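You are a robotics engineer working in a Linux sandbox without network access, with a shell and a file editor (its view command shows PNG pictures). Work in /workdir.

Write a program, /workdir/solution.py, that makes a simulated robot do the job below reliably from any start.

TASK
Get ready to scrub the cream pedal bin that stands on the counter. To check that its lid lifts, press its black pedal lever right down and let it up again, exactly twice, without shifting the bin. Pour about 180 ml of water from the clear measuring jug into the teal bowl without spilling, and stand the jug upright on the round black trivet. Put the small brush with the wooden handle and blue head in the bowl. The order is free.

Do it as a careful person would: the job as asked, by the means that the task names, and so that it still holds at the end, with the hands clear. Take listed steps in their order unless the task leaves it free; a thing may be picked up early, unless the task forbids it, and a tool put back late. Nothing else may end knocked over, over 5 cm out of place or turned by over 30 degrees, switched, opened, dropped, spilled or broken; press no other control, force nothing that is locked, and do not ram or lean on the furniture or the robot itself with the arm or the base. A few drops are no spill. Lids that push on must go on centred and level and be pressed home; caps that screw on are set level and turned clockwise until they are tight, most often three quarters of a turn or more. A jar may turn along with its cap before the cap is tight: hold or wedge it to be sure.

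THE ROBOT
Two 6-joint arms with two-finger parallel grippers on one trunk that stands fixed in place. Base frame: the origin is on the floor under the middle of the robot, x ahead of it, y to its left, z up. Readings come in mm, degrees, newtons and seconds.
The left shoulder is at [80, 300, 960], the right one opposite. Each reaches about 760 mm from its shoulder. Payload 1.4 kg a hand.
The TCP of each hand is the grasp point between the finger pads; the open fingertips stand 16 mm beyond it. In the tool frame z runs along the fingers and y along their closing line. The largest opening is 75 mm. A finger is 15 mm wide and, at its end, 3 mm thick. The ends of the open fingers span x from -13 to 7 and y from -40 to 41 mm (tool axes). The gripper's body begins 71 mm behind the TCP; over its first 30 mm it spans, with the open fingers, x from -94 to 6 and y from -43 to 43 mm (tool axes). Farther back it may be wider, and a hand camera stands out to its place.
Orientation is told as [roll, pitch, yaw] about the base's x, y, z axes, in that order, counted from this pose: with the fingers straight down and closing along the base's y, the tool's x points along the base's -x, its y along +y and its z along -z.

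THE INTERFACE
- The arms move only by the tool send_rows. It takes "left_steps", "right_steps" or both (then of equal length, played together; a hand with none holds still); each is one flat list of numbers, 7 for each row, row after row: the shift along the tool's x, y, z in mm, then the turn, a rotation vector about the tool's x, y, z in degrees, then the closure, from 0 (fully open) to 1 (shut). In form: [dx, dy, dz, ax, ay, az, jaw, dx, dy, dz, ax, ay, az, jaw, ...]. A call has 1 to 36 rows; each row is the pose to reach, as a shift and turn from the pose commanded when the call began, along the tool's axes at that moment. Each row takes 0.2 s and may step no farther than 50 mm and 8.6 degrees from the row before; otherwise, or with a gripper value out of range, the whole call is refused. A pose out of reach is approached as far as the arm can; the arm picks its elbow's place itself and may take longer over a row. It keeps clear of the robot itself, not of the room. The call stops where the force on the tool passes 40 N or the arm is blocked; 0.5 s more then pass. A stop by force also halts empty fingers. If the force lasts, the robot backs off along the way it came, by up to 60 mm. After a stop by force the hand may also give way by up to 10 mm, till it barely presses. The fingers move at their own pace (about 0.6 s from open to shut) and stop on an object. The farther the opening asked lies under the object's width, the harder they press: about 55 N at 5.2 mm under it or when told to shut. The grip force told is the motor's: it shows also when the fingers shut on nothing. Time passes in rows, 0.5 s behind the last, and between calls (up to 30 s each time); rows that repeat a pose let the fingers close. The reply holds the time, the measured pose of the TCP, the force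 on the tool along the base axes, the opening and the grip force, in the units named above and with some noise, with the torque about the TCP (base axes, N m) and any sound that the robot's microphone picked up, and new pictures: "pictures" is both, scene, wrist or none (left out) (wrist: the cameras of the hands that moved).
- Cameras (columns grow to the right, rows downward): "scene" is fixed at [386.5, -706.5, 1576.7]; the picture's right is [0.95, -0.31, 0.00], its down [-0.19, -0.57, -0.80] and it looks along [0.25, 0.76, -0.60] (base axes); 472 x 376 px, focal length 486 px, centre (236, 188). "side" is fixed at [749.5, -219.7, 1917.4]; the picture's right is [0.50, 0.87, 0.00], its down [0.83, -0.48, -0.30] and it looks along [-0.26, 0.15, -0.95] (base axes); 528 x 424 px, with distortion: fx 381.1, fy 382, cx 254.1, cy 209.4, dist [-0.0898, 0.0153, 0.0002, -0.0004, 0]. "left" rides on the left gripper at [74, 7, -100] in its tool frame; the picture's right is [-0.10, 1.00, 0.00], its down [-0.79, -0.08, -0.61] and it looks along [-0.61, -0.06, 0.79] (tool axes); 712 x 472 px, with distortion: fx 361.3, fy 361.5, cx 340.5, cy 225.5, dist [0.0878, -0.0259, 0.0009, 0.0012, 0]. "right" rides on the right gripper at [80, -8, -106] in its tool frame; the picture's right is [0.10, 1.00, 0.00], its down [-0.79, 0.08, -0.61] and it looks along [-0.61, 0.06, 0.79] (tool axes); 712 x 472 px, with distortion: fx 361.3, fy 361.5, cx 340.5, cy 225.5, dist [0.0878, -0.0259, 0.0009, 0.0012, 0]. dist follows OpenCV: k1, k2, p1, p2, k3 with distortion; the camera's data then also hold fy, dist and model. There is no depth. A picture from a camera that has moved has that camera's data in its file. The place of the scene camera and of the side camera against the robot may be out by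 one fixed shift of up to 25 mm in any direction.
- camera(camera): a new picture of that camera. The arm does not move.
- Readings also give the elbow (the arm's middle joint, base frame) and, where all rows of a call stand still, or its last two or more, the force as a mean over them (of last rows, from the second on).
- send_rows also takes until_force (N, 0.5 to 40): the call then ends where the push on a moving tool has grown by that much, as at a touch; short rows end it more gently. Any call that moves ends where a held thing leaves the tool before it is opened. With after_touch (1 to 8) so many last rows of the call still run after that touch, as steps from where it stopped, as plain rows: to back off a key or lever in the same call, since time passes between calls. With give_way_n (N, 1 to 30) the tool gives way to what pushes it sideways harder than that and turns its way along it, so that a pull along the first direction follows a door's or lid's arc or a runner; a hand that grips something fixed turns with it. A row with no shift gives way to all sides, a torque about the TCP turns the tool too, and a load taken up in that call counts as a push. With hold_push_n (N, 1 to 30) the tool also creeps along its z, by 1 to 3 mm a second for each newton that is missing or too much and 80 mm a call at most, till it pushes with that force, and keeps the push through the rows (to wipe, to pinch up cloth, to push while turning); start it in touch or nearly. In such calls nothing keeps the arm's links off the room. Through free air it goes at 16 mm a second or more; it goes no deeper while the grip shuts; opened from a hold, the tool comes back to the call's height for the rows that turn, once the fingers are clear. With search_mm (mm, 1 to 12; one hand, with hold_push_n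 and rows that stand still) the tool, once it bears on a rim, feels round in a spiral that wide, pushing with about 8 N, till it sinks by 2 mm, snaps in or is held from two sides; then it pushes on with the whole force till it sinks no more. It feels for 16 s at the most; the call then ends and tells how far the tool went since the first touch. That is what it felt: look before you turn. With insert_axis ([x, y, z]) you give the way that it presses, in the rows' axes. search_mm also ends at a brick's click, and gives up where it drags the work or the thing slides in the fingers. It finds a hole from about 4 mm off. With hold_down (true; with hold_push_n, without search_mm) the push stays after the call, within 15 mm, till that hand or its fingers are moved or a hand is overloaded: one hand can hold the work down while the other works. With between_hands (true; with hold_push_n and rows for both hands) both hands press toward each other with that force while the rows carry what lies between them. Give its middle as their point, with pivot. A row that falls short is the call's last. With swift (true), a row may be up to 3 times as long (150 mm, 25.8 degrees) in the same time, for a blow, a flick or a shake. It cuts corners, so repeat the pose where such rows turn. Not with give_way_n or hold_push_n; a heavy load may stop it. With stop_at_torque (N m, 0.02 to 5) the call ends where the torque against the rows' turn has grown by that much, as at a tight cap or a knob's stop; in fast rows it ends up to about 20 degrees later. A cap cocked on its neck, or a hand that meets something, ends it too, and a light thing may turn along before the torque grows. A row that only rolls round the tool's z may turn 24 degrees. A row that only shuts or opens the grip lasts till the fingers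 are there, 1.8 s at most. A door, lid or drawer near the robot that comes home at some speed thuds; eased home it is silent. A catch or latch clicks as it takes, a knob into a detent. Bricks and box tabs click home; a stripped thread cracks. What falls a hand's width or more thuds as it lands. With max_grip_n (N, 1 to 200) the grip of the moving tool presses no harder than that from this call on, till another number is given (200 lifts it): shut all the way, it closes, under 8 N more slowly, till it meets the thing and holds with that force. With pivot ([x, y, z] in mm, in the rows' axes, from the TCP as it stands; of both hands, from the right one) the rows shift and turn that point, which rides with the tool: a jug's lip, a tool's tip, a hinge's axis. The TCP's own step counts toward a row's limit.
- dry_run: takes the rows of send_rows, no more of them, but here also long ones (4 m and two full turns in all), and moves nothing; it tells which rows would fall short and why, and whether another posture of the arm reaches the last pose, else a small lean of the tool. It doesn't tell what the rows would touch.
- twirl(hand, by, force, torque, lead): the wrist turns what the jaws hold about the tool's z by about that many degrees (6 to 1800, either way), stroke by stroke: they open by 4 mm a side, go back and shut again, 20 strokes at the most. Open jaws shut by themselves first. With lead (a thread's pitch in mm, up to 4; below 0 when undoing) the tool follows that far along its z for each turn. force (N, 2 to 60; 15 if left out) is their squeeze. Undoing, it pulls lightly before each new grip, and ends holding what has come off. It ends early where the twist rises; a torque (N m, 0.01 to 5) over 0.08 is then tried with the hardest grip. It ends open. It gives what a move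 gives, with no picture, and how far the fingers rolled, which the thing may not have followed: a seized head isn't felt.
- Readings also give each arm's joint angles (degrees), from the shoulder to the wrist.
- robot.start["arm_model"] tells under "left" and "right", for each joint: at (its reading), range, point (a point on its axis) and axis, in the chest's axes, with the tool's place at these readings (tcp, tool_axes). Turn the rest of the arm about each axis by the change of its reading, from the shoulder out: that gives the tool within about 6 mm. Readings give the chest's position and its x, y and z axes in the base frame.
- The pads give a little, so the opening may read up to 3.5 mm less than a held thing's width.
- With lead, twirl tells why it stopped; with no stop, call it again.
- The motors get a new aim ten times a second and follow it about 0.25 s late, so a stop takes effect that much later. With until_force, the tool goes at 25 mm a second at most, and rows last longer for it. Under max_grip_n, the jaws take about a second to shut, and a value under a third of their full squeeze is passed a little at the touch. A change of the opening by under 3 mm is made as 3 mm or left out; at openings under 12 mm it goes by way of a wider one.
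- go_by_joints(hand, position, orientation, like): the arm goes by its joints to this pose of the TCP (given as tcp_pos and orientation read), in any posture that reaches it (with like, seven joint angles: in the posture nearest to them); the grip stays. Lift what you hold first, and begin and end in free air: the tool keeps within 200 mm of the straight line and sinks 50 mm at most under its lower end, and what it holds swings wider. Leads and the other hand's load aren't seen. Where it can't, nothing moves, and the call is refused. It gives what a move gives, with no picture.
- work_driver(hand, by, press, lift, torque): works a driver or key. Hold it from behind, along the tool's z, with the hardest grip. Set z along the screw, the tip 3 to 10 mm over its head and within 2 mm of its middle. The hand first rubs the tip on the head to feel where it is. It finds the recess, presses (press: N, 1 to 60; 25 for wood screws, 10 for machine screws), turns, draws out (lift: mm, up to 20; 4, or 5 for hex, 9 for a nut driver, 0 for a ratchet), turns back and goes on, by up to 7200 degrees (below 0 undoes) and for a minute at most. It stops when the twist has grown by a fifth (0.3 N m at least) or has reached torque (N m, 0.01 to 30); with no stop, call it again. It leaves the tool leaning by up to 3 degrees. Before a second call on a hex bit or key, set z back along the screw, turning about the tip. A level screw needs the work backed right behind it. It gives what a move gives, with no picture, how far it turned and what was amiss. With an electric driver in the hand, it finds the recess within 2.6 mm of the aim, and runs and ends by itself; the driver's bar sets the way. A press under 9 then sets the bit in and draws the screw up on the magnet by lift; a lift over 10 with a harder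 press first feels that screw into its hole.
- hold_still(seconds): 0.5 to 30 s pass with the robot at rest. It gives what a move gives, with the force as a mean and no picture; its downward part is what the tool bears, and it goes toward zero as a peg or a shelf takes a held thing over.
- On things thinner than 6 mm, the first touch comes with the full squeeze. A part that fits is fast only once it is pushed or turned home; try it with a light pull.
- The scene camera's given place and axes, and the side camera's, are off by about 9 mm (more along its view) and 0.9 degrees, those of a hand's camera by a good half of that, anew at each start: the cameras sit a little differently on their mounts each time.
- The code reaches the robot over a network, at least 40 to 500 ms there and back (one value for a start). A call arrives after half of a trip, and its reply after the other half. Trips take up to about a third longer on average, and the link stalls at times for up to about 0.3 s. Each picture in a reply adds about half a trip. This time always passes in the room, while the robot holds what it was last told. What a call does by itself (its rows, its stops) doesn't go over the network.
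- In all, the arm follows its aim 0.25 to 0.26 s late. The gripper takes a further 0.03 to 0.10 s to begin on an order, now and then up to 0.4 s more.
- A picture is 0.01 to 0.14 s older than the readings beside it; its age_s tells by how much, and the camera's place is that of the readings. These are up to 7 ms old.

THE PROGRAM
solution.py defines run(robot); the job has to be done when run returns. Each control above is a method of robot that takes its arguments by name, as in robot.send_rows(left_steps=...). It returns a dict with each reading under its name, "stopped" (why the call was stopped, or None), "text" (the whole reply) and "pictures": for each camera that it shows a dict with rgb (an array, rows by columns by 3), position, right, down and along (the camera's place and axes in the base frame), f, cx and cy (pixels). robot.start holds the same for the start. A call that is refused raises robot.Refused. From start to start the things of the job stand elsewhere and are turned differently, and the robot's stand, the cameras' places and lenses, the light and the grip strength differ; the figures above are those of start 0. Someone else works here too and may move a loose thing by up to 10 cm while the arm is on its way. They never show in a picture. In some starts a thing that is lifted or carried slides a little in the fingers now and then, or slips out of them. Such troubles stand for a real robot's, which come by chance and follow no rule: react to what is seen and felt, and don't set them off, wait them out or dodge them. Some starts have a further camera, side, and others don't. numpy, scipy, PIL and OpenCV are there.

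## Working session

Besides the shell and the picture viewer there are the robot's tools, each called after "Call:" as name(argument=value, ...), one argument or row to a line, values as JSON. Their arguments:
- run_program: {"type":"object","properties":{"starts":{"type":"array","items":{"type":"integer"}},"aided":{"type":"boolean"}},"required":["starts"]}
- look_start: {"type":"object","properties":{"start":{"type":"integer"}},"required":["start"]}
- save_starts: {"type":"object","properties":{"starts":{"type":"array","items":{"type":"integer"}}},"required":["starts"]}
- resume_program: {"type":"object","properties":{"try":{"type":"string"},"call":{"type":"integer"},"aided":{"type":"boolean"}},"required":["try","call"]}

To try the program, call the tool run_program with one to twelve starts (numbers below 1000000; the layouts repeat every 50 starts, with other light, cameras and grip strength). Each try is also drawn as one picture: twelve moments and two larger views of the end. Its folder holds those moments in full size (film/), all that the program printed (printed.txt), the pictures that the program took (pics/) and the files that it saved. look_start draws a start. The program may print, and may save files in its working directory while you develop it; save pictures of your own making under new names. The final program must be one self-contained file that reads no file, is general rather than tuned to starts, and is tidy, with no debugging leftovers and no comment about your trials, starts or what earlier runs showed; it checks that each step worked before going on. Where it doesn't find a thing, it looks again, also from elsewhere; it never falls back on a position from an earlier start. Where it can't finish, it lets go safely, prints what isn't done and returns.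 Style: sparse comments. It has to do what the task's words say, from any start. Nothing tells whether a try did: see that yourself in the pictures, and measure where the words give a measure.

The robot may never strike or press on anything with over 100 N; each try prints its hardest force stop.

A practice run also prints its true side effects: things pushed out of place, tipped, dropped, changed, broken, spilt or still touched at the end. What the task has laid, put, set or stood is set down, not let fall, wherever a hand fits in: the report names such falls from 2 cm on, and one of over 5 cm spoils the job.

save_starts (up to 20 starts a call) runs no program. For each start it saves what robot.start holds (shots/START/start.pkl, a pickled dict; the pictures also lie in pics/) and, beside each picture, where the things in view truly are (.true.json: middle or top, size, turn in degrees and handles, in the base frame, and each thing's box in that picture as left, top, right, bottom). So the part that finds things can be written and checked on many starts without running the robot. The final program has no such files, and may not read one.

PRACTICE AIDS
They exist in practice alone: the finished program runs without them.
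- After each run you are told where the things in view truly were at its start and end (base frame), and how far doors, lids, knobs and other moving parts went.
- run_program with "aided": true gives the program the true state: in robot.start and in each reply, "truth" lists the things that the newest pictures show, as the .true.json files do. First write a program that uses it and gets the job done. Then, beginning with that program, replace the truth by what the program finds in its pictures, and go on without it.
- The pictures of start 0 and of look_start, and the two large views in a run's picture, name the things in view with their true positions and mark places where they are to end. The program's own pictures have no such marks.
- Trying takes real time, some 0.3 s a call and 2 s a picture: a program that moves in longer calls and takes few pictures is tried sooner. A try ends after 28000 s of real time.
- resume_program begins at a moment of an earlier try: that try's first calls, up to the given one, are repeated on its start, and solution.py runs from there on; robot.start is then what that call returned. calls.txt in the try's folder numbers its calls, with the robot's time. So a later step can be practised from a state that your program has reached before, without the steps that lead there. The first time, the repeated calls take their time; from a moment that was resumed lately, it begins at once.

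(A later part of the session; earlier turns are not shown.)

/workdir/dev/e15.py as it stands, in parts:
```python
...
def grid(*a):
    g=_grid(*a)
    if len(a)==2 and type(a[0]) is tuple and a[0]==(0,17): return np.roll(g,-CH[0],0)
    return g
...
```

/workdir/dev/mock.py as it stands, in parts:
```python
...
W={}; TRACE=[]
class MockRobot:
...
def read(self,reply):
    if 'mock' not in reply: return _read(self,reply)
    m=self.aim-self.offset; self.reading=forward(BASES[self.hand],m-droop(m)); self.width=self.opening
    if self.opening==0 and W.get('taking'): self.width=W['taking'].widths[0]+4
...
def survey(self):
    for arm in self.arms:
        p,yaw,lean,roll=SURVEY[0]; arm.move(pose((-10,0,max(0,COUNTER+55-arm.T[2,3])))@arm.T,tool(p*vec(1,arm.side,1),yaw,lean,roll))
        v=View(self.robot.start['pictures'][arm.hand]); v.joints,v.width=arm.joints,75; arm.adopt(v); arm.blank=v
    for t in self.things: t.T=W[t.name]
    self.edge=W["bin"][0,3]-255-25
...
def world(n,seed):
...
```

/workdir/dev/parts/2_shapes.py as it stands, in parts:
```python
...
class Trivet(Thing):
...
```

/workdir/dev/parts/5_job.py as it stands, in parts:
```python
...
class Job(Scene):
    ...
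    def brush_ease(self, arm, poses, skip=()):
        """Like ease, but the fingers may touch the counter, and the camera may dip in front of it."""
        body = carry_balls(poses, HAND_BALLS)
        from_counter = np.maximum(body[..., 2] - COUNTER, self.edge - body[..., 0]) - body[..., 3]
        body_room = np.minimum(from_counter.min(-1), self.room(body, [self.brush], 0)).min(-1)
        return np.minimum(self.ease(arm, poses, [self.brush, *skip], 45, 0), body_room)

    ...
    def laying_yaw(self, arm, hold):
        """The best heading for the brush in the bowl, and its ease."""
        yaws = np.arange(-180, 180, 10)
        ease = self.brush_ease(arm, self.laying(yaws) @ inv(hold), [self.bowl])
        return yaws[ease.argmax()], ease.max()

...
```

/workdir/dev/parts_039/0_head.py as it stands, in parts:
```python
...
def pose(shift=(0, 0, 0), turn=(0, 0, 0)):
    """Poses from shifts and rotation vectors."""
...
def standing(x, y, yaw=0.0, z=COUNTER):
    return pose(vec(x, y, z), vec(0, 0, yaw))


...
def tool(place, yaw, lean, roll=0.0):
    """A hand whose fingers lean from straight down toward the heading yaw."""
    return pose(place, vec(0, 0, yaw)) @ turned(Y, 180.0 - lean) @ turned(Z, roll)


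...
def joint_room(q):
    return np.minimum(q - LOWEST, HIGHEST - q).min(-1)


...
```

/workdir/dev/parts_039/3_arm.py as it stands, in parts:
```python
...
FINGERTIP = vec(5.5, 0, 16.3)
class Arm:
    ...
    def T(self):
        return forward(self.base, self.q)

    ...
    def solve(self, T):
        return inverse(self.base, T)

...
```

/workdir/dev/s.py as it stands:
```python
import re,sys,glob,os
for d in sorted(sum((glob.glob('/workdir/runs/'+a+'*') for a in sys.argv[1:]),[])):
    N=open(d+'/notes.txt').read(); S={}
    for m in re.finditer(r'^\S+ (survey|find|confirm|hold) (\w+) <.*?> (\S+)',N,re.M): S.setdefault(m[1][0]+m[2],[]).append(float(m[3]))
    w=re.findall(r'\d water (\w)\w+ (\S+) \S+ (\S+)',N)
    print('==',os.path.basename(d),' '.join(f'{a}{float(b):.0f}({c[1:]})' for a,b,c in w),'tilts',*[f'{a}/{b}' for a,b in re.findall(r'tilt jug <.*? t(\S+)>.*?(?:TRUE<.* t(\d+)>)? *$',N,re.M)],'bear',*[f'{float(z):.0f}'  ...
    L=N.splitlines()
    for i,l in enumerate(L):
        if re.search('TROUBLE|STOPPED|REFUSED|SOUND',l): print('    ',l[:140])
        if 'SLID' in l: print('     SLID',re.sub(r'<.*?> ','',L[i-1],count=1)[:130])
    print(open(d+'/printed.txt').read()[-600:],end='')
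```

Call:
run_program(
  starts=[250,252,253,258,261,162,274,276],
  aided=true,
)

```text
start 250: the program ran to its end; ended at 381 s after 202 calls; force stops 0; side effects: none; picture: runs/041_start250/film.png
truly, at the start (base frame, mm): pedal middle [570.0, 200.0, 954.0], turned to -0.0 degrees (shut 0.0, open 6.0); measuring jug middle [743.0, -224.0, 987.0], turned -96.0 degrees; teal bowl middle [630.0, -20.0, 949.0], turned -90.0 degrees; trivet top [560.0, -240.0, 933.0], turned -90.0 degrees; pastry brush middle [550.0, -98.0, 921.0], turned 0.0 degrees; trivet middle [560.0, -240.0, 924.0], turned -90.0 degrees; front right burner knob middle [574.0, 570.0, 848.0], turned to 0.0 degrees (shut 0.0, open 190.0); pedal bin middle [720.0, 200.0, 1087.0], turned -90.0 degrees; mushroom gills middle [571.0, -574.0, 940.0], turned -90.0 degrees; mushroom gills middle [563.0, -584.0, 940.0], turned -90.0 degrees; mushroom gills middle [590.0, -571.0, 940.0], turned -90.0 degrees; mushroom gills middle [562.0, -606.0, 940.0], turned -90.0 degrees; mushroom gills middle [609.0, -574.0, 940.0], turned -90.0 degrees; back right burner knob middle [574.0, 670.0, 848.0], turned to 0.0 degrees (shut 0.0, open 190.0); portobello mushroom middle [590.0, -600.0, 933.0], turned -90.0 degrees; top kitchen unit drawer middle [788.0, 194.0, 790.0], slid to 0.0 (shut 0.0, open 635.0)
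truly, at the end (base frame, mm): pedal middle [570.0, 200.0, 954.0], turned to -0.0 degrees (shut 0.0, open 6.0); measuring jug middle [571.0, -258.0, 1005.0], turned -72.0 degrees; teal bowl middle [630.0, -20.0, 949.0], turned -89.0 degrees; trivet top [560.0, -240.0, 933.0], turned -90.0 degrees; pastry brush middle [593.0, -43.0, 977.0], turned 30.0 degrees; mushroom gills middle [563.0, -584.0, 940.0], turned -90.0 degrees; mushroom gills middle [571.0, -574.0, 940.0], turned -90.0 degrees; mushroom gills middle [562.0, -606.0, 940.0], turned -90.0 degrees; mushroom gills middle [590.0, -571.0, 940.0], turned -90.0 degrees; mushroom gills middle [566.0, -622.0, 940.0], turned -90.0 degrees; mushroom stem middle [590.0, -600.0, 951.0], turned -90.0 degrees; trivet middle [560.0, -240.0, 924.0], turned -90.0 degrees; portobello mushroom middle [590.0, -600.0, 933.0], turned -90.0 degrees; mushroom gills middle [609.0, -574.0, 940.0], turned -90.0 degrees; mushroom gills middle [578.0, -628.0, 940.0], turned -90.0 degrees; mushroom gills middle [617.0, -584.0, 940.0], turned -90.0 degrees
truly, parts that move: pedal turns from 0 (shut) to 6 (open) degrees: -0 at the start, -0 to 6.5 on the way, -0 at the end; front right burner knob turns from 0 (shut) to 190 (open) degrees: 0 at the start, 0 to 0 on the way, 0 at the end; back right burner knob turns from 0 (shut) to 190 (open) degrees: 0 at the start, 0 to 0 on the way, 0 at the end; top kitchen unit drawer slides from 0 (shut) to 635 (open) mm: 0 at the start, 0 to 0 on the way, 0 at the end; left pot cupboard door turns from 0 (shut) to 108 (open) degrees: 0 at the start, 0 to 0 on the way, 0 at the end; pedal bin lid turns from 0 (shut) to 94 (open) degrees: -0 at the start, -0 to -0 on the way, -0 at the end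; second kitchen unit drawer slides from 0 (shut) to 635 (open) mm: 0 at the start, 0 to 0 on the way, 0 at the end
The bowl holds about 187 ml.

start 252: the program ran to its end; ended at 408 s after 199 calls; force stops 0; side effects: none; picture: runs/041_start252/film.png
truly, at the start (base frame, mm): pedal middle [470.0, 250.0, 954.0], turned to -0.0 degrees (shut 0.0, open 6.0); measuring jug middle [630.0, -165.0, 987.0], turned -90.0 degrees; teal bowl middle [530.0, 30.0, 949.0], turned -90.0 degrees; trivet top [441.0, -260.0, 933.0], turned -177.0 degrees; pastry brush middle [450.0, -48.0, 921.0], turned 0.0 degrees; mushroom gills middle [463.0, -534.0, 940.0], turned -90.0 degrees; mushroom gills middle [462.0, -556.0, 940.0], turned -90.0 degrees; mushroom gills middle [471.0, -524.0, 940.0], turned -90.0 degrees; mushroom gills middle [466.0, -572.0, 940.0], turned -90.0 degrees; mushroom gills middle [490.0, -521.0, 940.0], turned -90.0 degrees; mushroom stem middle [490.0, -550.0, 951.0], turned -90.0 degrees; portobello mushroom middle [490.0, -550.0, 933.0], turned -90.0 degrees; mushroom gills middle [478.0, -578.0, 940.0], turned -90.0 degrees; mushroom gills middle [509.0, -524.0, 940.0], turned -90.0 degrees; trivet middle [441.0, -260.0, 924.0], turned -177.0 degrees; mushroom gills middle [502.0, -578.0, 940.0], turned -90.0 degrees
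truly, at the end (base frame, mm): pedal middle [470.0, 250.0, 954.0], turned to -0.0 degrees (shut 0.0, open 6.0); measuring jug middle [463.0, -267.0, 1005.0], turned -45.0 degrees; teal bowl middle [530.0, 30.0, 949.0], turned -90.0 degrees; trivet top [441.0, -260.0, 933.0], turned -177.0 degrees; pastry brush middle [491.0, 7.0, 977.0], turned 31.0 degrees; mushroom gills middle [463.0, -534.0, 940.0], turned -90.0 degrees; mushroom gills middle [471.0, -524.0, 940.0], turned -90.0 degrees; mushroom gills middle [462.0, -556.0, 940.0], turned -90.0 degrees; mushroom gills middle [490.0, -521.0, 940.0], turned -90.0 degrees; mushroom gills middle [466.0, -572.0, 940.0], turned -90.0 degrees; mushroom stem middle [490.0, -550.0, 951.0], turned -90.0 degrees; mushroom gills middle [509.0, -524.0, 940.0], turned -90.0 degrees; portobello mushroom middle [490.0, -550.0, 933.0], turned -90.0 degrees; trivet middle [441.0, -260.0, 924.0], turned -177.0 degrees; mushroom gills middle [478.0, -578.0, 940.0], turned -90.0 degrees; mushroom gills middle [517.0, -534.0, 940.0], turned -90.0 degrees
truly, parts that move: pedal turns from 0 (shut) to 6 (open) degrees: -0 at the start, -0 to 6.5 on the way, -0 at the end; pedal bin lid turns from 0 (shut) to 94 (open) degrees: -0 at the start, -0 to -0 on the way, -0 at the end; front right burner knob turns from 0 (shut) to 190 (open) degrees: 0 at the start, 0 to 0 on the way, 0 at the end; top kitchen unit drawer slides from 0 (shut) to 635 (open) mm: 0 at the start, 0 to 0 on the way, 0 at the end; kitchen timer dial turns from 0 (shut) to 355 (open) degrees: 0 at the start, 0 to 0 on the way, 0 at the end; back right burner knob turns from 0 (shut) to 190 (open) degrees: 0 at the start, 0 to 0 on the way, 0 at the end
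The bowl holds about 177 ml.

start 253: the program ran to its end; ended at 457 s after 199 calls; force stops 0; side effects: none; picture: runs/041_start253/film.png
truly, at the start (base frame, mm): pedal middle [570.0, 250.0, 954.0], turned to -0.0 degrees (shut 0.0, open 6.0); measuring jug middle [742.0, -189.0, 987.0], turned -85.0 degrees; teal bowl middle [630.0, 30.0, 949.0], turned -90.0 degrees; trivet top [547.0, -275.0, 933.0], turned 76.0 degrees; pastry brush middle [559.0, -88.0, 921.0], turned -3.0 degrees; trivet middle [547.0, -275.0, 924.0], turned 76.0 degrees; pedal bin middle [720.0, 250.0, 1087.0], turned -90.0 degrees; mushroom gills middle [571.0, -524.0, 940.0], turned -90.0 degrees; mushroom gills middle [563.0, -534.0, 940.0], turned -90.0 degrees; mushroom gills middle [590.0, -521.0, 940.0], turned -90.0 degrees; mushroom gills middle [562.0, -556.0, 940.0], turned -90.0 degrees; mushroom gills middle [609.0, -524.0, 940.0], turned -90.0 degrees; mushroom gills middle [566.0, -572.0, 940.0], turned -90.0 degrees; portobello mushroom middle [590.0, -550.0, 933.0], turned -90.0 degrees; mushroom stem middle [590.0, -550.0, 951.0], turned -90.0 degrees; mushroom gills middle [617.0, -534.0, 940.0], turned -90.0 degrees
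truly, at the end (base frame, mm): pedal middle [570.0, 250.0, 954.0], turned to -0.0 degrees (shut 0.0, open 6.0); measuring jug middle [558.0, -291.0, 1005.0], turned -71.0 degrees; teal bowl middle [630.0, 30.0, 949.0], turned -90.0 degrees; trivet top [547.0, -275.0, 933.0], turned 76.0 degrees; pastry brush middle [591.0, 53.0, 977.0], turned -30.0 degrees; mushroom gills middle [563.0, -534.0, 940.0], turned -90.0 degrees; mushroom gills middle [562.0, -556.0, 940.0], turned -90.0 degrees; mushroom gills middle [571.0, -524.0, 940.0], turned -90.0 degrees; mushroom gills middle [566.0, -572.0, 940.0], turned -90.0 degrees; mushroom gills middle [590.0, -521.0, 940.0], turned -90.0 degrees; trivet middle [547.0, -275.0, 924.0], turned 76.0 degrees; mushroom stem middle [590.0, -550.0, 951.0], turned -90.0 degrees; mushroom gills middle [578.0, -578.0, 940.0], turned -90.0 degrees; portobello mushroom middle [590.0, -550.0, 933.0], turned -90.0 degrees; mushroom gills middle [609.0, -524.0, 940.0], turned -90.0 degrees; mushroom gills middle [602.0, -578.0, 940.0], turned -90.0 degrees
truly, parts that move: pedal turns from 0 (shut) to 6 (open) degrees: -0 at the start, -0 to 6.5 on the way, -0 at the end; pedal bin lid turns from 0 (shut) to 94 (open) degrees: -0 at the start, -0 to -0 on the way, -0 at the end; top kitchen unit drawer slides from 0 (shut) to 635 (open) mm: 0 at the start, 0 to 0 on the way, 0 at the end; second kitchen unit drawer slides from 0 (shut) to 635 (open) mm: 0 at the start, 0 to 0 on the way, 0 at the end
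The bowl holds about 180 ml.

start 258: the program ran to its end; ended at 387 s after 151 calls; force stops 0; side effects: none; picture: runs/041_start258/film.png
truly, at the start (base frame, mm): pedal middle [470.0, 250.0, 954.0], turned to -0.0 degrees (shut 0.0, open 6.0); measuring jug middle [617.0, -169.0, 987.0], turned 89.0 degrees; teal bowl middle [530.0, 30.0, 949.0], turned -90.0 degrees; trivet top [439.0, -214.0, 933.0], turned 83.0 degrees; pastry brush middle [450.0, -48.0, 921.0], turned 0.0 degrees; trivet middle [439.0, -214.0, 924.0], turned 83.0 degrees; mushroom gills middle [471.0, -524.0, 940.0], turned -90.0 degrees; mushroom gills middle [463.0, -534.0, 940.0], turned -90.0 degrees; mushroom gills middle [490.0, -521.0, 940.0], turned -90.0 degrees; mushroom gills middle [462.0, -556.0, 940.0], turned -90.0 degrees; mushroom gills middle [509.0, -524.0, 940.0], turned -90.0 degrees; mushroom gills middle [466.0, -572.0, 940.0], turned -90.0 degrees; portobello mushroom middle [490.0, -550.0, 933.0], turned -90.0 degrees; mushroom stem middle [490.0, -550.0, 951.0], turned -90.0 degrees; mushroom gills middle [517.0, -534.0, 940.0], turned -90.0 degrees; mushroom gills middle [478.0, -578.0, 940.0], turned -90.0 degrees
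truly, at the end (base frame, mm): pedal middle [470.0, 250.0, 954.0], turned to -0.0 degrees (shut 0.0, open 6.0); measuring jug middle [430.0, -212.0, 1005.0], turned 139.0 degrees; teal bowl middle [530.0, 30.0, 949.0], turned -90.0 degrees; trivet top [439.0, -214.0, 933.0], turned 83.0 degrees; pastry brush middle [491.0, 52.0, 977.0], turned -30.0 degrees; mushroom gills middle [463.0, -534.0, 940.0], turned -90.0 degrees; mushroom gills middle [471.0, -524.0, 940.0], turned -90.0 degrees; mushroom gills middle [462.0, -556.0, 940.0], turned -90.0 degrees; mushroom gills middle [490.0, -521.0, 940.0], turned -90.0 degrees; mushroom gills middle [466.0, -572.0, 940.0], turned -90.0 degrees; mushroom stem middle [490.0, -550.0, 951.0], turned -90.0 degrees; portobello mushroom middle [490.0, -550.0, 933.0], turned -90.0 degrees; mushroom gills middle [509.0, -524.0, 940.0], turned -90.0 degrees; mushroom gills middle [478.0, -578.0, 940.0], turned -90.0 degrees; mushroom gills middle [517.0, -534.0, 940.0], turned -90.0 degrees; mushroom gills middle [502.0, -578.0, 940.0], turned -90.0 degrees
truly, parts that move: pedal turns from 0 (shut) to 6 (open) degrees: -0 at the start, -0 to 6.5 on the way, -0 at the end; pedal bin lid turns from 0 (shut) to 94 (open) degrees: -0 at the start, -0 to -0 on the way, -0 at the end; front right burner knob turns from 0 (shut) to 190 (open) degrees: 0 at the start, 0 to 0 on the way, 0 at the end; top kitchen unit drawer slides from 0 (shut) to 635 (open) mm: 0 at the start, 0 to 0 on the way, 0 at the end; second kitchen unit drawer slides from 0 (shut) to 635 (open) mm: 0 at the start, 0 to 0 on the way, 0 at the end
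The bowl holds about 171 ml.

start 261: the program ran to its end; ended at 379 s after 174 calls; force stops 0; side effects: none; picture: runs/041_start261/film.png
truly, at the start (base frame, mm): pedal middle [520.0, 300.0, 954.0], turned to -0.0 degrees (shut 0.0, open 6.0); measuring jug middle [699.0, -132.0, 987.0], turned -90.0 degrees; teal bowl middle [580.0, 80.0, 949.0], turned -90.0 degrees; trivet top [534.0, -170.0, 933.0], turned -179.0 degrees; pastry brush middle [500.0, 2.0, 921.0], turned 0.0 degrees; trivet middle [534.0, -170.0, 924.0], turned -179.0 degrees; mushroom gills middle [513.0, -484.0, 940.0], turned -90.0 degrees; mushroom gills middle [521.0, -474.0, 940.0], turned -90.0 degrees; mushroom gills middle [512.0, -506.0, 940.0], turned -90.0 degrees; mushroom gills middle [540.0, -471.0, 940.0], turned -90.0 degrees; mushroom gills middle [516.0, -522.0, 940.0], turned -90.0 degrees; mushroom gills middle [559.0, -474.0, 940.0], turned -90.0 degrees; portobello mushroom middle [540.0, -500.0, 933.0], turned -90.0 degrees; mushroom stem middle [540.0, -500.0, 951.0], turned -90.0 degrees; mushroom gills middle [528.0, -528.0, 940.0], turned -90.0 degrees; mushroom gills middle [567.0, -484.0, 940.0], turned -90.0 degrees
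truly, at the end (base frame, mm): pedal middle [520.0, 300.0, 954.0], turned to -0.0 degrees (shut 0.0, open 6.0); measuring jug middle [558.0, -183.0, 1005.0], turned -63.0 degrees; teal bowl middle [580.0, 80.0, 949.0], turned -90.0 degrees; trivet top [534.0, -170.0, 933.0], turned -179.0 degrees; pastry brush middle [537.0, 96.0, 977.0], turned -21.0 degrees; mushroom gills middle [513.0, -484.0, 940.0], turned -90.0 degrees; mushroom gills middle [512.0, -506.0, 940.0], turned -90.0 degrees; mushroom gills middle [521.0, -474.0, 940.0], turned -90.0 degrees; mushroom gills middle [516.0, -522.0, 940.0], turned -90.0 degrees; mushroom stem middle [540.0, -500.0, 951.0], turned -90.0 degrees; mushroom gills middle [540.0, -471.0, 940.0], turned -90.0 degrees; mushroom gills middle [528.0, -528.0, 940.0], turned -90.0 degrees; portobello mushroom middle [540.0, -500.0, 933.0], turned -90.0 degrees; mushroom gills middle [559.0, -474.0, 940.0], turned -90.0 degrees; mushroom gills middle [552.0, -528.0, 940.0], turned -90.0 degrees; mushroom gills middle [567.0, -484.0, 940.0], turned -90.0 degrees
truly, parts that move: pedal turns from 0 (shut) to 6 (open) degrees: -0 at the start, -0 to 6.5 on the way, -0 at the end; pedal bin lid turns from 0 (shut) to 94 (open) degrees: -0 at the start, -0 to -0 on the way, -0 at the end; top kitchen unit drawer slides from 0 (shut) to 635 (open) mm: 0 at the start, 0 to 0 on the way, 0 at the end; front right burner knob turns from 0 (shut) to 190 (open) degrees: 0 at the start, 0 to 0 on the way, 0 at the end; second kitchen unit drawer slides from 0 (shut) to 635 (open) mm: 0 at the start, 0 to 0 on the way, 0 at the end
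The bowl holds about 171 ml.

start 162: the program ran to its end; ended at 438 s after 195 calls; force stops 0; side effects: none; picture: runs/041_start162/film.png
truly, at the start (base frame, mm): pedal middle [520.0, 300.0, 954.0], turned to -0.0 degrees (shut 0.0, open 6.0); measuring jug middle [680.0, -115.0, 987.0], turned -90.0 degrees; teal bowl middle [580.0, 80.0, 949.0], turned -90.0 degrees; trivet top [493.0, -208.0, 933.0], turned 2.0 degrees; pastry brush middle [500.0, 2.0, 921.0], turned 0.0 degrees; trivet middle [493.0, -208.0, 924.0], turned 2.0 degrees; mushroom gills middle [513.0, -484.0, 940.0], turned -90.0 degrees; mushroom gills middle [521.0, -474.0, 940.0], turned -90.0 degrees; mushroom gills middle [512.0, -506.0, 940.0], turned -90.0 degrees; mushroom gills middle [540.0, -471.0, 940.0], turned -90.0 degrees; mushroom gills middle [516.0, -522.0, 940.0], turned -90.0 degrees; mushroom gills middle [559.0, -474.0, 940.0], turned -90.0 degrees; portobello mushroom middle [540.0, -500.0, 933.0], turned -90.0 degrees; mushroom stem middle [540.0, -500.0, 951.0], turned -90.0 degrees; mushroom gills middle [528.0, -528.0, 940.0], turned -90.0 degrees; mushroom gills middle [567.0, -484.0, 940.0], turned -90.0 degrees
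truly, at the end (base frame, mm): pedal middle [520.0, 300.0, 954.0], turned to -0.0 degrees (shut 0.0, open 6.0); measuring jug middle [506.0, -223.0, 1005.0], turned -60.0 degrees; teal bowl middle [580.0, 80.0, 949.0], turned -90.0 degrees; trivet top [493.0, -208.0, 933.0], turned 2.0 degrees; pastry brush middle [538.0, 95.0, 978.0], turned -19.0 degrees; mushroom gills middle [513.0, -484.0, 940.0], turned -90.0 degrees; mushroom gills middle [512.0, -506.0, 940.0], turned -90.0 degrees; mushroom gills middle [521.0, -474.0, 940.0], turned -90.0 degrees; mushroom gills middle [516.0, -522.0, 940.0], turned -90.0 degrees; mushroom stem middle [540.0, -500.0, 951.0], turned -90.0 degrees; mushroom gills middle [540.0, -471.0, 940.0], turned -90.0 degrees; mushroom gills middle [528.0, -528.0, 940.0], turned -90.0 degrees; portobello mushroom middle [540.0, -500.0, 933.0], turned -90.0 degrees; mushroom gills middle [559.0, -474.0, 940.0], turned -90.0 degrees; mushroom gills middle [552.0, -528.0, 940.0], turned -90.0 degrees; mushroom gills middle [567.0, -484.0, 940.0], turned -90.0 degrees
truly, parts that move: pedal turns from 0 (shut) to 6 (open) degrees: -0 at the start, -0 to 6.5 on the way, -0 at the end; pedal bin lid turns from 0 (shut) to 94 (open) degrees: -0 at the start, -0 to -0 on the way, -0 at the end; top kitchen unit drawer slides from 0 (shut) to 635 (open) mm: 0 at the start, 0 to 0 on the way, 0 at the end; front right burner knob turns from 0 (shut) to 190 (open) degrees: 0 at the start, 0 to 0 on the way, 0 at the end; second kitchen unit drawer slides from 0 (shut) to 635 (open) mm: 0 at the start, 0 to 0 on the way, 0 at the end
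The bowl holds about 178 ml.

start 274: the program ran to its end; ended at 411 s after 232 calls; force stops 0; side effects: none; picture: runs/041_start274/film.png
truly, at the start (base frame, mm): pedal middle [520.0, 200.0, 954.0], turned to -0.0 degrees (shut 0.0, open 6.0); measuring jug middle [680.0, -215.0, 987.0], turned -90.0 degrees; teal bowl middle [580.0, -20.0, 949.0], turned -90.0 degrees; trivet top [500.0, -306.0, 933.0], turned -170.0 degrees; pastry brush middle [452.0, -22.0, 921.0], turned -83.0 degrees; trivet middle [500.0, -306.0, 924.0], turned -170.0 degrees; front right burner knob middle [524.0, 570.0, 848.0], turned to 0.0 degrees (shut 0.0, open 190.0); mushroom gills middle [521.0, -574.0, 940.0], turned -90.0 degrees; mushroom gills middle [513.0, -584.0, 940.0], turned -90.0 degrees; mushroom gills middle [540.0, -571.0, 940.0], turned -90.0 degrees; mushroom gills middle [512.0, -606.0, 940.0], turned -90.0 degrees; mushroom gills middle [559.0, -574.0, 940.0], turned -90.0 degrees; portobello mushroom middle [540.0, -600.0, 933.0], turned -90.0 degrees; mushroom stem middle [540.0, -600.0, 951.0], turned -90.0 degrees; mushroom gills middle [516.0, -622.0, 940.0], turned -90.0 degrees; mushroom gills middle [567.0, -584.0, 940.0], turned -90.0 degrees
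truly, at the end (base frame, mm): pedal middle [520.0, 200.0, 954.0], turned to -0.0 degrees (shut 0.0, open 6.0); measuring jug middle [512.0, -320.0, 1005.0], turned -61.0 degrees; teal bowl middle [580.0, -20.0, 949.0], turned -90.0 degrees; trivet top [500.0, -306.0, 933.0], turned -170.0 degrees; pastry brush middle [466.0, 45.0, 921.0], turned -83.0 degrees; trivet middle [500.0, -306.0, 924.0], turned -170.0 degrees; mushroom gills middle [513.0, -584.0, 940.0], turned -90.0 degrees; mushroom gills middle [521.0, -574.0, 940.0], turned -90.0 degrees; mushroom gills middle [512.0, -606.0, 940.0], turned -90.0 degrees; mushroom gills middle [540.0, -571.0, 940.0], turned -90.0 degrees; mushroom gills middle [516.0, -622.0, 940.0], turned -90.0 degrees; mushroom stem middle [540.0, -600.0, 951.0], turned -90.0 degrees; mushroom gills middle [559.0, -574.0, 940.0], turned -90.0 degrees; portobello mushroom middle [540.0, -600.0, 933.0], turned -90.0 degrees; mushroom gills middle [528.0, -628.0, 940.0], turned -90.0 degrees; mushroom gills middle [567.0, -584.0, 940.0], turned -90.0 degrees
truly, parts that move: pedal turns from 0 (shut) to 6 (open) degrees: -0 at the start, -0 to 6.5 on the way, -0 at the end; front right burner knob turns from 0 (shut) to 190 (open) degrees: 0 at the start, 0 to 0 on the way, 0 at the end; left pot cupboard door turns from 0 (shut) to 108 (open) degrees: 0 at the start, 0 to 0 on the way, 0 at the end; pedal bin lid turns from 0 (shut) to 94 (open) degrees: -0 at the start, -0 to -0 on the way, -0 at the end; top kitchen unit drawer slides from 0 (shut) to 635 (open) mm: 0 at the start, 0 to 0 on the way, 0 at the end; second kitchen unit drawer slides from 0 (shut) to 635 (open) mm: 0 at the start, 0 to 0 on the way, 0 at the end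; back right burner knob turns from 0 (shut) to 190 (open) degrees: 0 at the start, 0 to 0 on the way, 0 at the end
The bowl holds about 180 ml.
Not done: putting the brush in the bowl (the brush is out of reach)

start 276: the program ran to its end; ended at 421 s after 247 calls; force stops 0; side effects: none; picture: runs/041_start276/film.png
truly, at the start (base frame, mm): pedal middle [570.0, 350.0, 954.0], turned to -0.0 degrees (shut 0.0, open 6.0); measuring jug middle [730.0, -65.0, 987.0], turned -90.0 degrees; teal bowl middle [630.0, 130.0, 949.0], turned -90.0 degrees; trivet top [544.0, -167.0, 933.0], turned -90.0 degrees; pastry brush middle [550.0, 52.0, 921.0], turned 0.0 degrees; trivet middle [544.0, -167.0, 924.0], turned -90.0 degrees; mushroom gills middle [563.0, -434.0, 940.0], turned -90.0 degrees; mushroom gills middle [571.0, -424.0, 940.0], turned -90.0 degrees; mushroom gills middle [562.0, -456.0, 940.0], turned -90.0 degrees; mushroom gills middle [590.0, -421.0, 940.0], turned -90.0 degrees; mushroom gills middle [566.0, -472.0, 940.0], turned -90.0 degrees; portobello mushroom middle [590.0, -450.0, 933.0], turned -90.0 degrees; mushroom gills middle [609.0, -424.0, 940.0], turned -90.0 degrees; mushroom stem middle [590.0, -450.0, 951.0], turned -90.0 degrees; mushroom gills middle [578.0, -478.0, 940.0], turned -90.0 degrees; mushroom gills middle [617.0, -434.0, 940.0], turned -90.0 degrees
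truly, at the end (base frame, mm): pedal middle [570.0, 350.0, 954.0], turned to -0.0 degrees (shut 0.0, open 6.0); measuring jug middle [559.0, -183.0, 1005.0], turned -71.0 degrees; teal bowl middle [630.0, 130.0, 949.0], turned -90.0 degrees; trivet top [544.0, -167.0, 933.0], turned -90.0 degrees; pastry brush middle [588.0, 146.0, 977.0], turned -20.0 degrees; mushroom gills middle [562.0, -456.0, 940.0], turned -90.0 degrees; mushroom gills middle [563.0, -434.0, 940.0], turned -90.0 degrees; mushroom gills middle [566.0, -472.0, 940.0], turned -90.0 degrees; mushroom gills middle [571.0, -424.0, 940.0], turned -90.0 degrees; mushroom gills middle [578.0, -478.0, 940.0], turned -90.0 degrees; mushroom stem middle [590.0, -450.0, 951.0], turned -90.0 degrees; mushroom gills middle [590.0, -421.0, 940.0], turned -90.0 degrees; portobello mushroom middle [590.0, -450.0, 933.0], turned -90.0 degrees; mushroom gills middle [602.0, -478.0, 940.0], turned -90.0 degrees; mushroom gills middle [609.0, -424.0, 940.0], turned -90.0 degrees; mushroom gills middle [614.0, -472.0, 940.0], turned -90.0 degrees
truly, parts that move: pedal turns from 0 (shut) to 6 (open) degrees: -0 at the start, -0 to 6.5 on the way, -0 at the end; pedal bin lid turns from 0 (shut) to 94 (open) degrees: -0 at the start, -0 to -0 on the way, -0 at the end; top kitchen unit drawer slides from 0 (shut) to 635 (open) mm: 0 at the start, 0 to 0 on the way, 0 at the end
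The bowl holds about 182 ml.
```

```bash
cd /workdir && sed -i "s/,'inbowl',\*re.findall(r'in bowl brush <.\*?> (\\\\S+)',N)//" dev/s.py && python dev/s.py 041 | cut -c1-170 | awk '{k=$0; sub(/^ *[0-9]+\/[0-9]+ /,"",k); if(k!=p) print; p=k}'
```

```text
== 041_start162 j293(.31) j116(.32) b178(.56) tilts 69.6/70 71.3/72 bear -2 -29 8 -1 -29 8 low: hjug0.27 cpu 97 time 437.5 
     SLID 133/26 hold jug 0.31 0.14 [0.30 -0.57 -7.7] [0.64 0.02 1.5] TRUE<497 -210 954 y120 t1>
The bowl holds about 178 ml.
== 041_start250 j284(.34) j104(.31) b187(.51) tilts 70.4/70 71.7/72 72.7/73 bear -2 -30 6 -2 -30 6 low: hbrush0.28 cpu 96 time 380.9 
     SLID 186/40 hold brush 0.28 0 [-8.7 -0.49 0.00] [-1.6 -1.8 -2.8] TRUE<617 -132 994 y-14 t2>
The bowl holds about 187 ml.
== 041_start252 j248(.29) j69(.35) b177(.59) tilts 72.7/73 76.1/76 bear -2 -30 9 -1 -29 10 low: hjug0.23 cbrush0.26 cpu 106 time 408.2 
     SLID 124/26 hold jug 0.29 0.13 [0.68 5.6 -6.7] [-3.1 -0.58 -1.2] TRUE<447 -258 958 y130 t1>
     157/39 TROUBLE the brush is no longer where it was 
The bowl holds about 177 ml.
== 041_start253 j230(.34) j59(.23) b180(.48) tilts 74.9/75 78.2/79 bear -2 -30 6 -2 -29 7 low: hjug0.28 hbrush0.25 cpu 97 time 457.0 
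The bowl holds about 180 ml.
== 041_start258 j243(.26) j71(.26) b171(.54) tilts 74.0/74 76.1/76 bear -1 -29 9 -2 -29 9 low: cjug0.27 cbowl0.23 cpu 102 time 387.0 
The bowl holds about 171 ml.
== 041_start261 j264(.33) j94(.35) b171(.57) tilts 71.8/72 74.0/74 bear -2 -30 6 -2 -30 7 low: hjug0.13 hbrush0.28 cpu 92 time 379.0 
The bowl holds about 171 ml.
== 041_start274 j288(.31) j109(.27) b180(.55) tilts 69.7/70 71.8/72 bear -2 -29 7 -2 -29 8 low: hjug0.24 cbrush0.17 cpu 121 time 411.1 
     SLID 110/24 hold jug 0.29 0.15 [0.07 -0.07 -6.5] [-0.77 0.17 1.8] TRUE<645 -145 1046 y-58 t51>
     SLID 140/26 hold jug 0.31 0.19 [0.77 -1.4 -12.4] [2.1 -0.19 1.2] TRUE<506 -309 959 y120 t2>
     173/38 TROUBLE the brush is no longer where it was 
     188/44 TROUBLE the brush is out of reach 
The bowl holds about 180 ml.
Not done: putting the brush in the bowl (the brush is out of reach)
== 041_start276 j284(.30) j112(.30) b182(.51) tilts 70.3/71 72.0/72 bear -2 -30 6 -2 -30 7 low: hjug0.25 cpu 94 time 420.9 
The bowl holds about 182 ml.
```

```bash
cd /workdir/dev && grep -vE "relocate|look_at|route" ../runs/041_start274/notes.txt | awk -F/ '$1>160 && $1<190' | cut -c1-150; cat > t83.py <<'EOF'
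import sys
A=sys.argv; sys.argv=['x']; __name__='m'
exec(open('/workdir/dev/mock.py').read())
world(24,0); W['brush']=standing(466,45,-83)@pose(74*X); W['jug']=standing(504,-306,119,Trivet.TOP)
job=Job(MockRobot(24)); job.survey(); self=job; brush=job.brush
for arm in job.arms:
  for yaw in (0,180):
    for along in (-162,-135,-90,-65):
        r=[]
        for lean in range(0,61,10):
            grasp = tool((along, 0, -2), yaw, lean) @ pose(-FINGERTIP)
            stations = pose(grid(0, 0, (35, 15, 0))) @ grasp @ pose(grid(0, 0, (-45, -15, 0)))
            r.append('%4.0f/%4.0f/%4.0f'%(2*joint_room(arm.solve(brush.T@stations)).min(),self.brush_ease(arm, brush.T @ stations), self.laying_yaw(arm, inv(grasp))[1]))
        print(arm.hand[0],'%3d %4d'%(yaw,along),*r)
EOF
python t83.py; time python mock3.py "range(120)" brush | cut -c1-150
```

```text
163/33 find bowl <577.9 -22.2 913.6 y-0.0 t0.0> 0.37 [0.41 0.48 0.28 0.31] TRUE<580 -20 949 y-90 t0>
163/33 water bowl 179.6 29.2 0.55 0.16 1.1 
163/33 STEP putting the brush in the bowl 
165/35 find bowl <578.0 -22.1 913.4 y-0.0 t0.0> 0.37 [0.41 0.47 0.28 0.31] TRUE<580 -20 949 y-90 t0>
169/37 find brush <456.6 -95.9 915.5 y-82.7 t0.0> 0.41 [0.31 0.32 0.58 0.43] TRUE<461 -95 916 y-83 t0>
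169/37 in bowl brush <456.6 -95.9 915.5 y-82.7 t0.0> [-143.6 99.8 14.0] TRUE<461 -95 916 y-83 t0>
169/37 take_brush left 15.1 -150.0 45.0 True 
173/38 confirm brush <468.3 -88.7 915.5 y-86.2 t0.0> 0.17 23.7 [0.12 0.19 0.25 0.12] TRUE<475 -28 916 y-83 t0>
173/38 confirm brush <470.1 -26.5 916.4 y-82.4 t0.0> 0.40 70.7 WIDE TRUE<475 -28 916 y-83 t0>
173/38 TROUBLE the brush is no longer where it was 
176/38 STEP putting the brush in the bowl 
180/40 find bowl <575.3 -20.6 916.1 y-0.0 t0.0> 0.35 [0.39 0.43 0.27 0.33] TRUE<580 -20 949 y-90 t0>
184/42 find brush <471.8 -32.1 913.8 y-82.1 t0.0> 0.38 [0.21 0.30 0.57 0.44] TRUE<475 -28 916 y-83 t0>
188/44 find brush <471.3 -31.5 914.5 y-82.2 t0.0> 0.35 [0.21 0.31 0.52 0.35] TRUE<475 -28 916 y-83 t0>
188/44 in bowl brush <471.3 -31.5 914.5 y-82.2 t0.0> [-127.7 162.4 10.4] TRUE<475 -28 916 y-83 t0>
188/44 take_brush left -7.7 -135.0 50.0 True 
188/44 TROUBLE the brush is out of reach 
l   0 -162  -53/ -53/ -38  -20/ -20/ -43    1/ -11/ -43   17/ -18/ -36   30/ -16/ -36   41/ -10/  43   47/ -24/  72
l   0 -135  -51/ -51/ -38  -34/ -34/ -42   -1/  -1/ -41   19/ -13/ -36   35/ -16/ -36   50/ -13/  35   49/ -24/  72
l   0  -90  -48/ -48/ -40  -40/ -40/ -41  -12/ -12/ -38   19/   5/ -36   42/  -9/ -36   63/ -13/ -36   54/ -24/  58
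l   0  -65  -46/ -46/ -41  -38/ -38/ -40  -36/ -36/ -36   17/   3/ -36   44/   1/ -36   68/  -8/ -36   58/ -24/  39
l 180 -162  -18/ -18/ -36  -43/ -43/ -36  -76/ -76/ -36  -86/ -86/ -36  -98/ -98/ -36 -111/-111/ -36 -125/-125/ -57
l 180 -135  -23/ -23/ -36  -66/ -66/ -36  -75/ -75/ -36  -86/ -86/ -36  -98/ -98/ -36 -111/-111/ -39 -126/-126/ -54
l 180  -90  -39/ -39/ -36  -64/ -64/ -36  -74/ -74/ -36  -86/ -86/ -36  -98/ -98/ -36 -112/-112/ -36 -126/-126/ -14
l 180  -65  -53/ -53/ -36  -63/ -63/ -36  -74/ -74/ -36  -85/ -85/ -36  -98/ -98/ -36 -112/-112/ -36 -126/-126/ -22
r   0 -162  -43/ -43/ -39  -54/ -54/ -44  -65/ -65/ -45  -78/ -78/ -36  -91/ -91/   5 -106/-106/  49 -121/-121/  74
r   0 -135  -44/ -44/ -40  -55/ -55/ -43  -66/ -66/ -43  -78/ -78/ -36  -91/ -91/ -36 -105/-105/  47 -121/-121/  72
r   0  -90  -47/ -47/ -42  -56/ -56/ -42  -66/ -66/ -40  -78/ -78/ -36  -90/ -90/ -36 -105/-105/  19 -120/-120/  68
r   0  -65  -48/ -48/ -42  -57/ -57/ -41  -66/ -66/ -36  -77/ -77/ -36  -90/ -90/ -36 -104/-104/ -36 -120/-120/  54
r 180 -162  -38/ -38/ -36  -36/ -36/ -36  -36/ -36/ -36  -36/ -36/ -36  -36/ -36/ -36    7/   4/ -36   58/ -24/ -57
r 180 -135  -39/ -39/ -36  -36/ -36/ -36  -36/ -36/ -36  -36/ -36/ -36  -36/ -36/ -36   23/   4/ -39   59/ -24/ -54
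r 180  -90  -41/ -41/ -36  -36/ -36/ -36  -36/ -36/ -36  -36/ -36/ -36  -36/ -36/ -36   38/ -14/ -36   54/ -24/ -14
r 180  -65  -43/ -43/ -36  -36/ -36/ -36  -36/ -36/ -36  -36/ -36/ -36   -2/ -19/ -36   34/ -23/ -13   52/ -24/ -22
0 25 [530  30] [91  1] brush left 8.5 -162.0 50.0 True The bowl holds about 180 ml.
1 14 [530  30] [ 46 -14] brush left 21.7 -135.0 40.0 True The bowl holds about 180 ml.
2 25 [530  30] [ -6 -50] brush left 23.0 -150.0 40.0 True The bowl holds about 180 ml.
3 24 [580 -20] [ 7 87] brush left 0.85 -162.0 50.0 True The bowl holds about 180 ml.
4 21 [630  30] [ 45 -21] brush left 1.7 -162.0 50.0 True The bowl holds about 180 ml.
5 20 [580  30] [79  0] brush left 19.9 -162.0 50.0 True The bowl holds about 180 ml.
6 13 [630 -20] [ 23 -32] brush right 20.1 -135.0 55.0 True The bowl holds about 180 ml.
7 28 [530  30] [ 28 -28] brush left 20.3 -150.0 50.0 True The bowl holds about 180 ml.
8 21 [630  30] [58 -4] brush left 9.8 -135.0 55.0 True The bowl holds about 180 ml.
9 12 [580  80] [ 36 -20] brush left 34.1 -135.0 45.0 True The bowl holds about 180 ml.
10 23 [530  30] [  1 -89] brush right 26.9 -135.0 45.0 True The bowl holds about 180 ml.
11 4 [580 -20] [ 39 -19] brush right 10.2 -150.0 45.0 True The bowl holds about 180 ml.
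12 18 [530  30] [ 48 -16] brush left 21.7 -135.0 40.0 True The bowl holds about 180 ml.
13 26 [630 130] [94  1] brush left 5.9 -162.0 50.0 True The bowl holds about 180 ml.
14 4 [580 -20] [ 34 -35] brush right 2.0 -162.0 50.0 True The bowl holds about 180 ml.
15 27 [480 -20] [ 38 -14] brush left 17.5 -162.0 50.0 True The bowl holds about 180 ml.
16 16 [530 -20] [ 25 -33] brush right 37.9 -135.0 45.0 True The bowl holds about 180 ml.
17 22 [530  30] [89 -1] brush left 11.4 -162.0 50.0 True The bowl holds about 180 ml.
18 26 [630 130] [-11 -55] brush left 45.1 -135.0 50.0 True The bowl holds about 180 ml.
19 17 [630  30] [ 37 -21] brush left -11.4 -150.0 50.0 True The bowl holds about 180 ml.
20 26 [630 130] [81 -7] brush left 21.7 -162.0 50.0 True The bowl holds about 180 ml.
21 9 [530  30] [64 -7] brush right 20.7 -150.0 45.0 True The bowl holds about 180 ml.
22 23 [530  30] [ 22 -36] brush left 21.7 -135.0 40.0 True The bowl holds about 180 ml.
23 1 [630  30] [ 31 -41] brush left 22.1 -135.0 55.0 True The bowl holds about 180 ml.
24 11 [580  80] [ 43 -40] brush left 22.7 -135.0 45.0 True The bowl holds about 180 ml.
25 15 [630  30] [52  0] brush left 21.9 -150.0 50.0 True The bowl holds about 180 ml.
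26 25 [530  30] [ 44 -30] brush left 19.9 -150.0 40.0 True The bowl holds about 180 ml.
27 0 [630 -20] [ 60 -22] brush left 7.5 -162.0 55.0 True The bowl holds about 180 ml.
28 19 [530  30] [ 13 -58] brush left 21.7 -135.0 40.0 True The bowl holds about 180 ml.
29 28 [530  30] [ 51 -11] brush left 22.4 -135.0 45.0 True The bowl holds about 180 ml.
30 3 [630  30] [49 40] brush left 21.9 -150.0 50.0 True The bowl holds about 180 ml.
31 16 [530 -20] [74 -2] brush left 22.2 -162.0 45.0 True The bowl holds about 180 ml.
32 26 [630 130] [ 33 -22] brush left 44.1 -135.0 50.0 True The bowl holds about 180 ml.
33 26 [630 130] [ 12 -87] brush left 25.1 -150.0 45.0 True The bowl holds about 180 ml.
34 1 [630  30] [ 37 -39] brush left 22.2 -135.0 55.0 True The bowl holds about 180 ml.
35 3 [630  30] [ 43 -15] brush left 29.2 -135.0 55.0 True The bowl holds about 180 ml.
36 11 [580  80] [ 38 -38] brush left 26.6 -135.0 45.0 True The bowl holds about 180 ml.
37 4 [580 -20] [-11 -42] brush right 23.6 -162.0 45.0 True The bowl holds about 180 ml.
38 7 [530  30] [ 40 -34] brush left 21.4 -162.0 45.0 True The bowl holds about 180 ml.
39 29 [630  30] [ 12 -47] brush left 42.5 -135.0 55.0 True The bowl holds about 180 ml.
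40 16 [530 -20] [ -5 -46] brush right 38.1 -135.0 45.0 True The bowl holds about 180 ml.
41 19 [530  30] [  5 -47] brush left 21.7 -135.0 40.0 True The bowl holds about 180 ml.
42 2 [530  30] [ 10 -46] brush left 21.7 -135.0 40.0 True The bowl holds about 180 ml.
43 15 [630  30] [58  1] brush left 21.9 -150.0 50.0 True The bowl holds about 180 ml.
44 20 [580  30] [48 -9] brush left 24.3 -135.0 45.0 True The bowl holds about 180 ml.
45 27 [480 -20] [ 60 -15] brush right 3.4 -135.0 35.0 True The bowl holds about 180 ml.
46 15 [630  30] [ 22 -33] brush left 11.0 -162.0 50.0 True The bowl holds about 180 ml.
47 2 [530  30] [  1 -67] brush left 21.7 -135.0 40.0 True The bowl holds about 180 ml.
48 3 [630  30] [58 35] brush left 18.4 -150.0 50.0 True The bowl holds about 180 ml.
49 1 [630  30] [86  7] brush left 9.8 -162.0 50.0 True The bowl holds about 180 ml.
50 23 [530  30] [53 -9] brush left 23.6 -135.0 50.0 True The bowl holds about 180 ml.
51 11 [580  80] [ 12 -47] brush left 34.1 -135.0 45.0 True The bowl holds about 180 ml.
52 28 [530  30] [72  2] brush left 21.5 -162.0 45.0 True The bowl holds about 180 ml.
53 22 [530  30] [-11 -58] brush left 21.7 -135.0 40.0 True The bowl holds about 180 ml.
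54 9 [530  30] [ 49 -18] brush left 13.4 -150.0 40.0 True The bowl holds about 180 ml.
55 28 [530  30] [ 36 -38] brush right 13.6 -162.0 50.0 True The bowl holds about 180 ml.
56 11 [580  80] [60 -6] brush left 25.5 -150.0 45.0 True The bowl holds about 180 ml.
57 1 [630  30] [ -8 -56] brush left 26.8 -135.0 55.0 True The bowl holds about 180 ml.
58 15 [630  30] [ 39 -37] brush left -1.2 -162.0 50.0 True The bowl holds about 180 ml.
59 23 [530  30] [ 21 -41] brush left 21.7 -135.0 40.0 True The bowl holds about 180 ml.
60 5 [630  30] [91 -5] brush left 12.5 -162.0 50.0 True The bowl holds about 180 ml.
61 12 [580  80] [ 11 -79] brush left 25.0 -150.0 45.0 True The bowl holds about 180 ml.
62 13 [630 -20] [ 35 -33] brush right 20.7 -150.0 55.0 True The bowl holds about 180 ml.
63 13 [630 -20] [51 -2] brush right 21.9 -135.0 55.0 True The bowl holds about 180 ml.
64 15 [630  30] [44 -5] brush left 21.3 -150.0 50.0 True The bowl holds about 180 ml.
65 5 [630  30] [58  3] brush left 21.9 -150.0 50.0 True The bowl holds about 180 ml.
66 28 [530  30] [ 26 -37] brush left 18.9 -162.0 45.0 True The bowl holds about 180 ml.
67 23 [530  30] [ 45 -27] brush left 21.7 -135.0 40.0 True The bowl holds about 180 ml.
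68 14 [530  30] [65  1] brush left 20.7 -150.0 50.0 True The bowl holds about 180 ml.
69 1 [630  30] [ -6 -68] brush left 21.9 -150.0 50.0 True The bowl holds about 180 ml.
70 19 [530  30] [ -9 -58] brush left 21.7 -135.0 40.0 True The bowl holds about 180 ml.
71 28 [530  30] [ 50 -26] brush left 13.0 -150.0 40.0 True The bowl holds about 180 ml.
72 28 [530  30] [53  2] brush left 22.1 -150.0 40.0 True The bowl holds about 180 ml.
73 24 [580 -20] [-18  52] brush left 17.7 -162.0 45.0 True The bowl holds about 180 ml.
74 5 [630  30] [ 74 -18] brush left 0.47 -135.0 50.0 True The bowl holds about 180 ml.
75 19 [530  30] [  0 -95] brush right 22.7 -162.0 45.0 True The bowl holds about 180 ml.
76 16 [530 -20] [80 -7] brush left 22.5 -162.0 50.0 True The bowl holds about 180 ml.
77 1 [630  30] [  1 -44] brush left 31.9 -135.0 55.0 True The bowl holds about 180 ml.
78 21 [630  30] [ 35 -33] brush left -4.0 -162.0 50.0 True The bowl holds about 180 ml.
79 3 [630  30] [85 41] brush left 2.0 -162.0 50.0 True The bowl holds about 180 ml.
80 27 [480 -20] [ 62 -10] brush right 8.4 -135.0 40.0 True The bowl holds about 180 ml.
81 1 [630  30] [59 -3] brush left 21.9 -150.0 50.0 True The bowl holds about 180 ml.
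82 21 [630  30] [64 -8] brush left 6.5 -135.0 55.0 True The bowl holds about 180 ml.
83 22 [530  30] [ 55 -46] brush right 28.9 -135.0 45.0 True The bowl holds about 180 ml.
84 19 [530  30] [ 40 -35] brush left 21.7 -135.0 40.0 True The bowl holds about 180 ml.
85 21 [630  30] [ 26 -33] brush left 0.64 -162.0 50.0 True The bowl holds about 180 ml.
86 28 [530  30] [  0 -52] brush left 23.7 -162.0 40.0 True The bowl holds about 180 ml.
87 18 [530  30] [ 10 -49] brush left 21.7 -135.0 40.0 True The bowl holds about 180 ml.
88 15 [630  30] [ 30 -25] brush left 13.2 -162.0 50.0 True The bowl holds about 180 ml.
89 25 [530  30] [ 19 -57] brush right 12.9 -162.0 45.0 True The bowl holds about 180 ml.
90 19 [530  30] [47  0] brush left 23.3 -135.0 50.0 True The bowl holds about 180 ml.
91 22 [530  30] [ 47 -32] brush left 21.7 -135.0 40.0 True The bowl holds about 180 ml.
92 13 [630 -20] [ 26 -32] brush left 23.1 -150.0 55.0 True The bowl holds about 180 ml.
93 28 [530  30] [48  0] brush left 22.5 -135.0 50.0 True The bowl holds about 180 ml.
94 1 [630  30] [ 68 -12] brush left 21.9 -150.0 50.0 True The bowl holds about 180 ml.
95 13 [630 -20] [ 45 -27] brush right 19.9 -135.0 55.0 True The bowl holds about 180 ml.
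96 24 [580 -20] [ -7 -72] brush left 17.7 -162.0 45.0 True The bowl holds about 180 ml.
97 4 [580 -20] [50 -6] brush right 18.8 -135.0 45.0 True The bowl holds about 180 ml.
98 10 [530  30] [ 26 -35] brush left 21.7 -135.0 40.0 True The bowl holds about 180 ml.
99 28 [530  30] [ 58 -12] brush right 22.0 -135.0 50.0 True The bowl holds about 180 ml.
100 23 [530  30] [63 -8] brush left 24.5 -150.0 45.0 True The bowl holds about 180 ml.
101 9 [530  30] [ 29 -46] brush right 3.0 -162.0 45.0 True The bowl holds about 180 ml.
102 13 [630 -20] [95 -3] brush right 8.4 -162.0 50.0 True The bowl holds about 180 ml.
103 16 [530 -20] [ -4 -66] brush right 21.1 -135.0 50.0 True The bowl holds about 180 ml.
104 21 [630  30] [63 -7] brush left 7.3 -135.0 55.0 True The bowl holds about 180 ml.
105 8 [530  30] [45 -2] brush right 23.8 -135.0 45.0 True The bowl holds about 180 ml.
106 16 [530 -20] [81  2] brush left 16.2 -162.0 50.0 True The bowl holds about 180 ml.
107 3 [630  30] [ -6 -69] brush left 23.7 -150.0 55.0 True The bowl holds about 180 ml.
108 0 [630 -20] [ 25 -35] brush right 14.0 -162.0 50.0 True The bowl holds about 180 ml.
109 16 [530 -20] [99  0] brush left 3.5 -162.0 50.0 True The bowl holds about 180 ml.
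110 17 [630  30] [ 57 -17] brush left -9.9 -135.0 50.0 True The bowl holds about 180 ml.
111 14 [530  30] [ 53 -10] brush left 24.3 -135.0 50.0 True The bowl holds about 180 ml.
112 5 [630  30] [ 92 -36] brush left -11.6 -135.0 55.0 True The bowl holds about 180 ml.
113 8 [530  30] [69  0] brush left 22.8 -162.0 45.0 True The bowl holds about 180 ml.
114 4 [580 -20] [73  4] brush left 22.5 -162.0 50.0 True The bowl holds about 180 ml.
115 18 [530  30] [ 17 -36] brush left 21.7 -135.0 40.0 True The bowl holds about 180 ml.
116 7 [530  30] [ 38 -15] brush left 21.7 -135.0 40.0 True The bowl holds about 180 ml.
117 3 [630  30] [-16  36] brush left 42.5 -135.0 55.0 True The bowl holds about 180 ml.
118 11 [580  80] [ 52 -21] brush left 27.6 -135.0 45.0 True The bowl holds about 180 ml.
119 12 [580  80] [ -9 -88] brush left 20.8 -135.0 45.0 True The bowl holds about 180 ml.
bad 120
real	6m8.495s
user	6m5.235s
sys	0m3.137s
```

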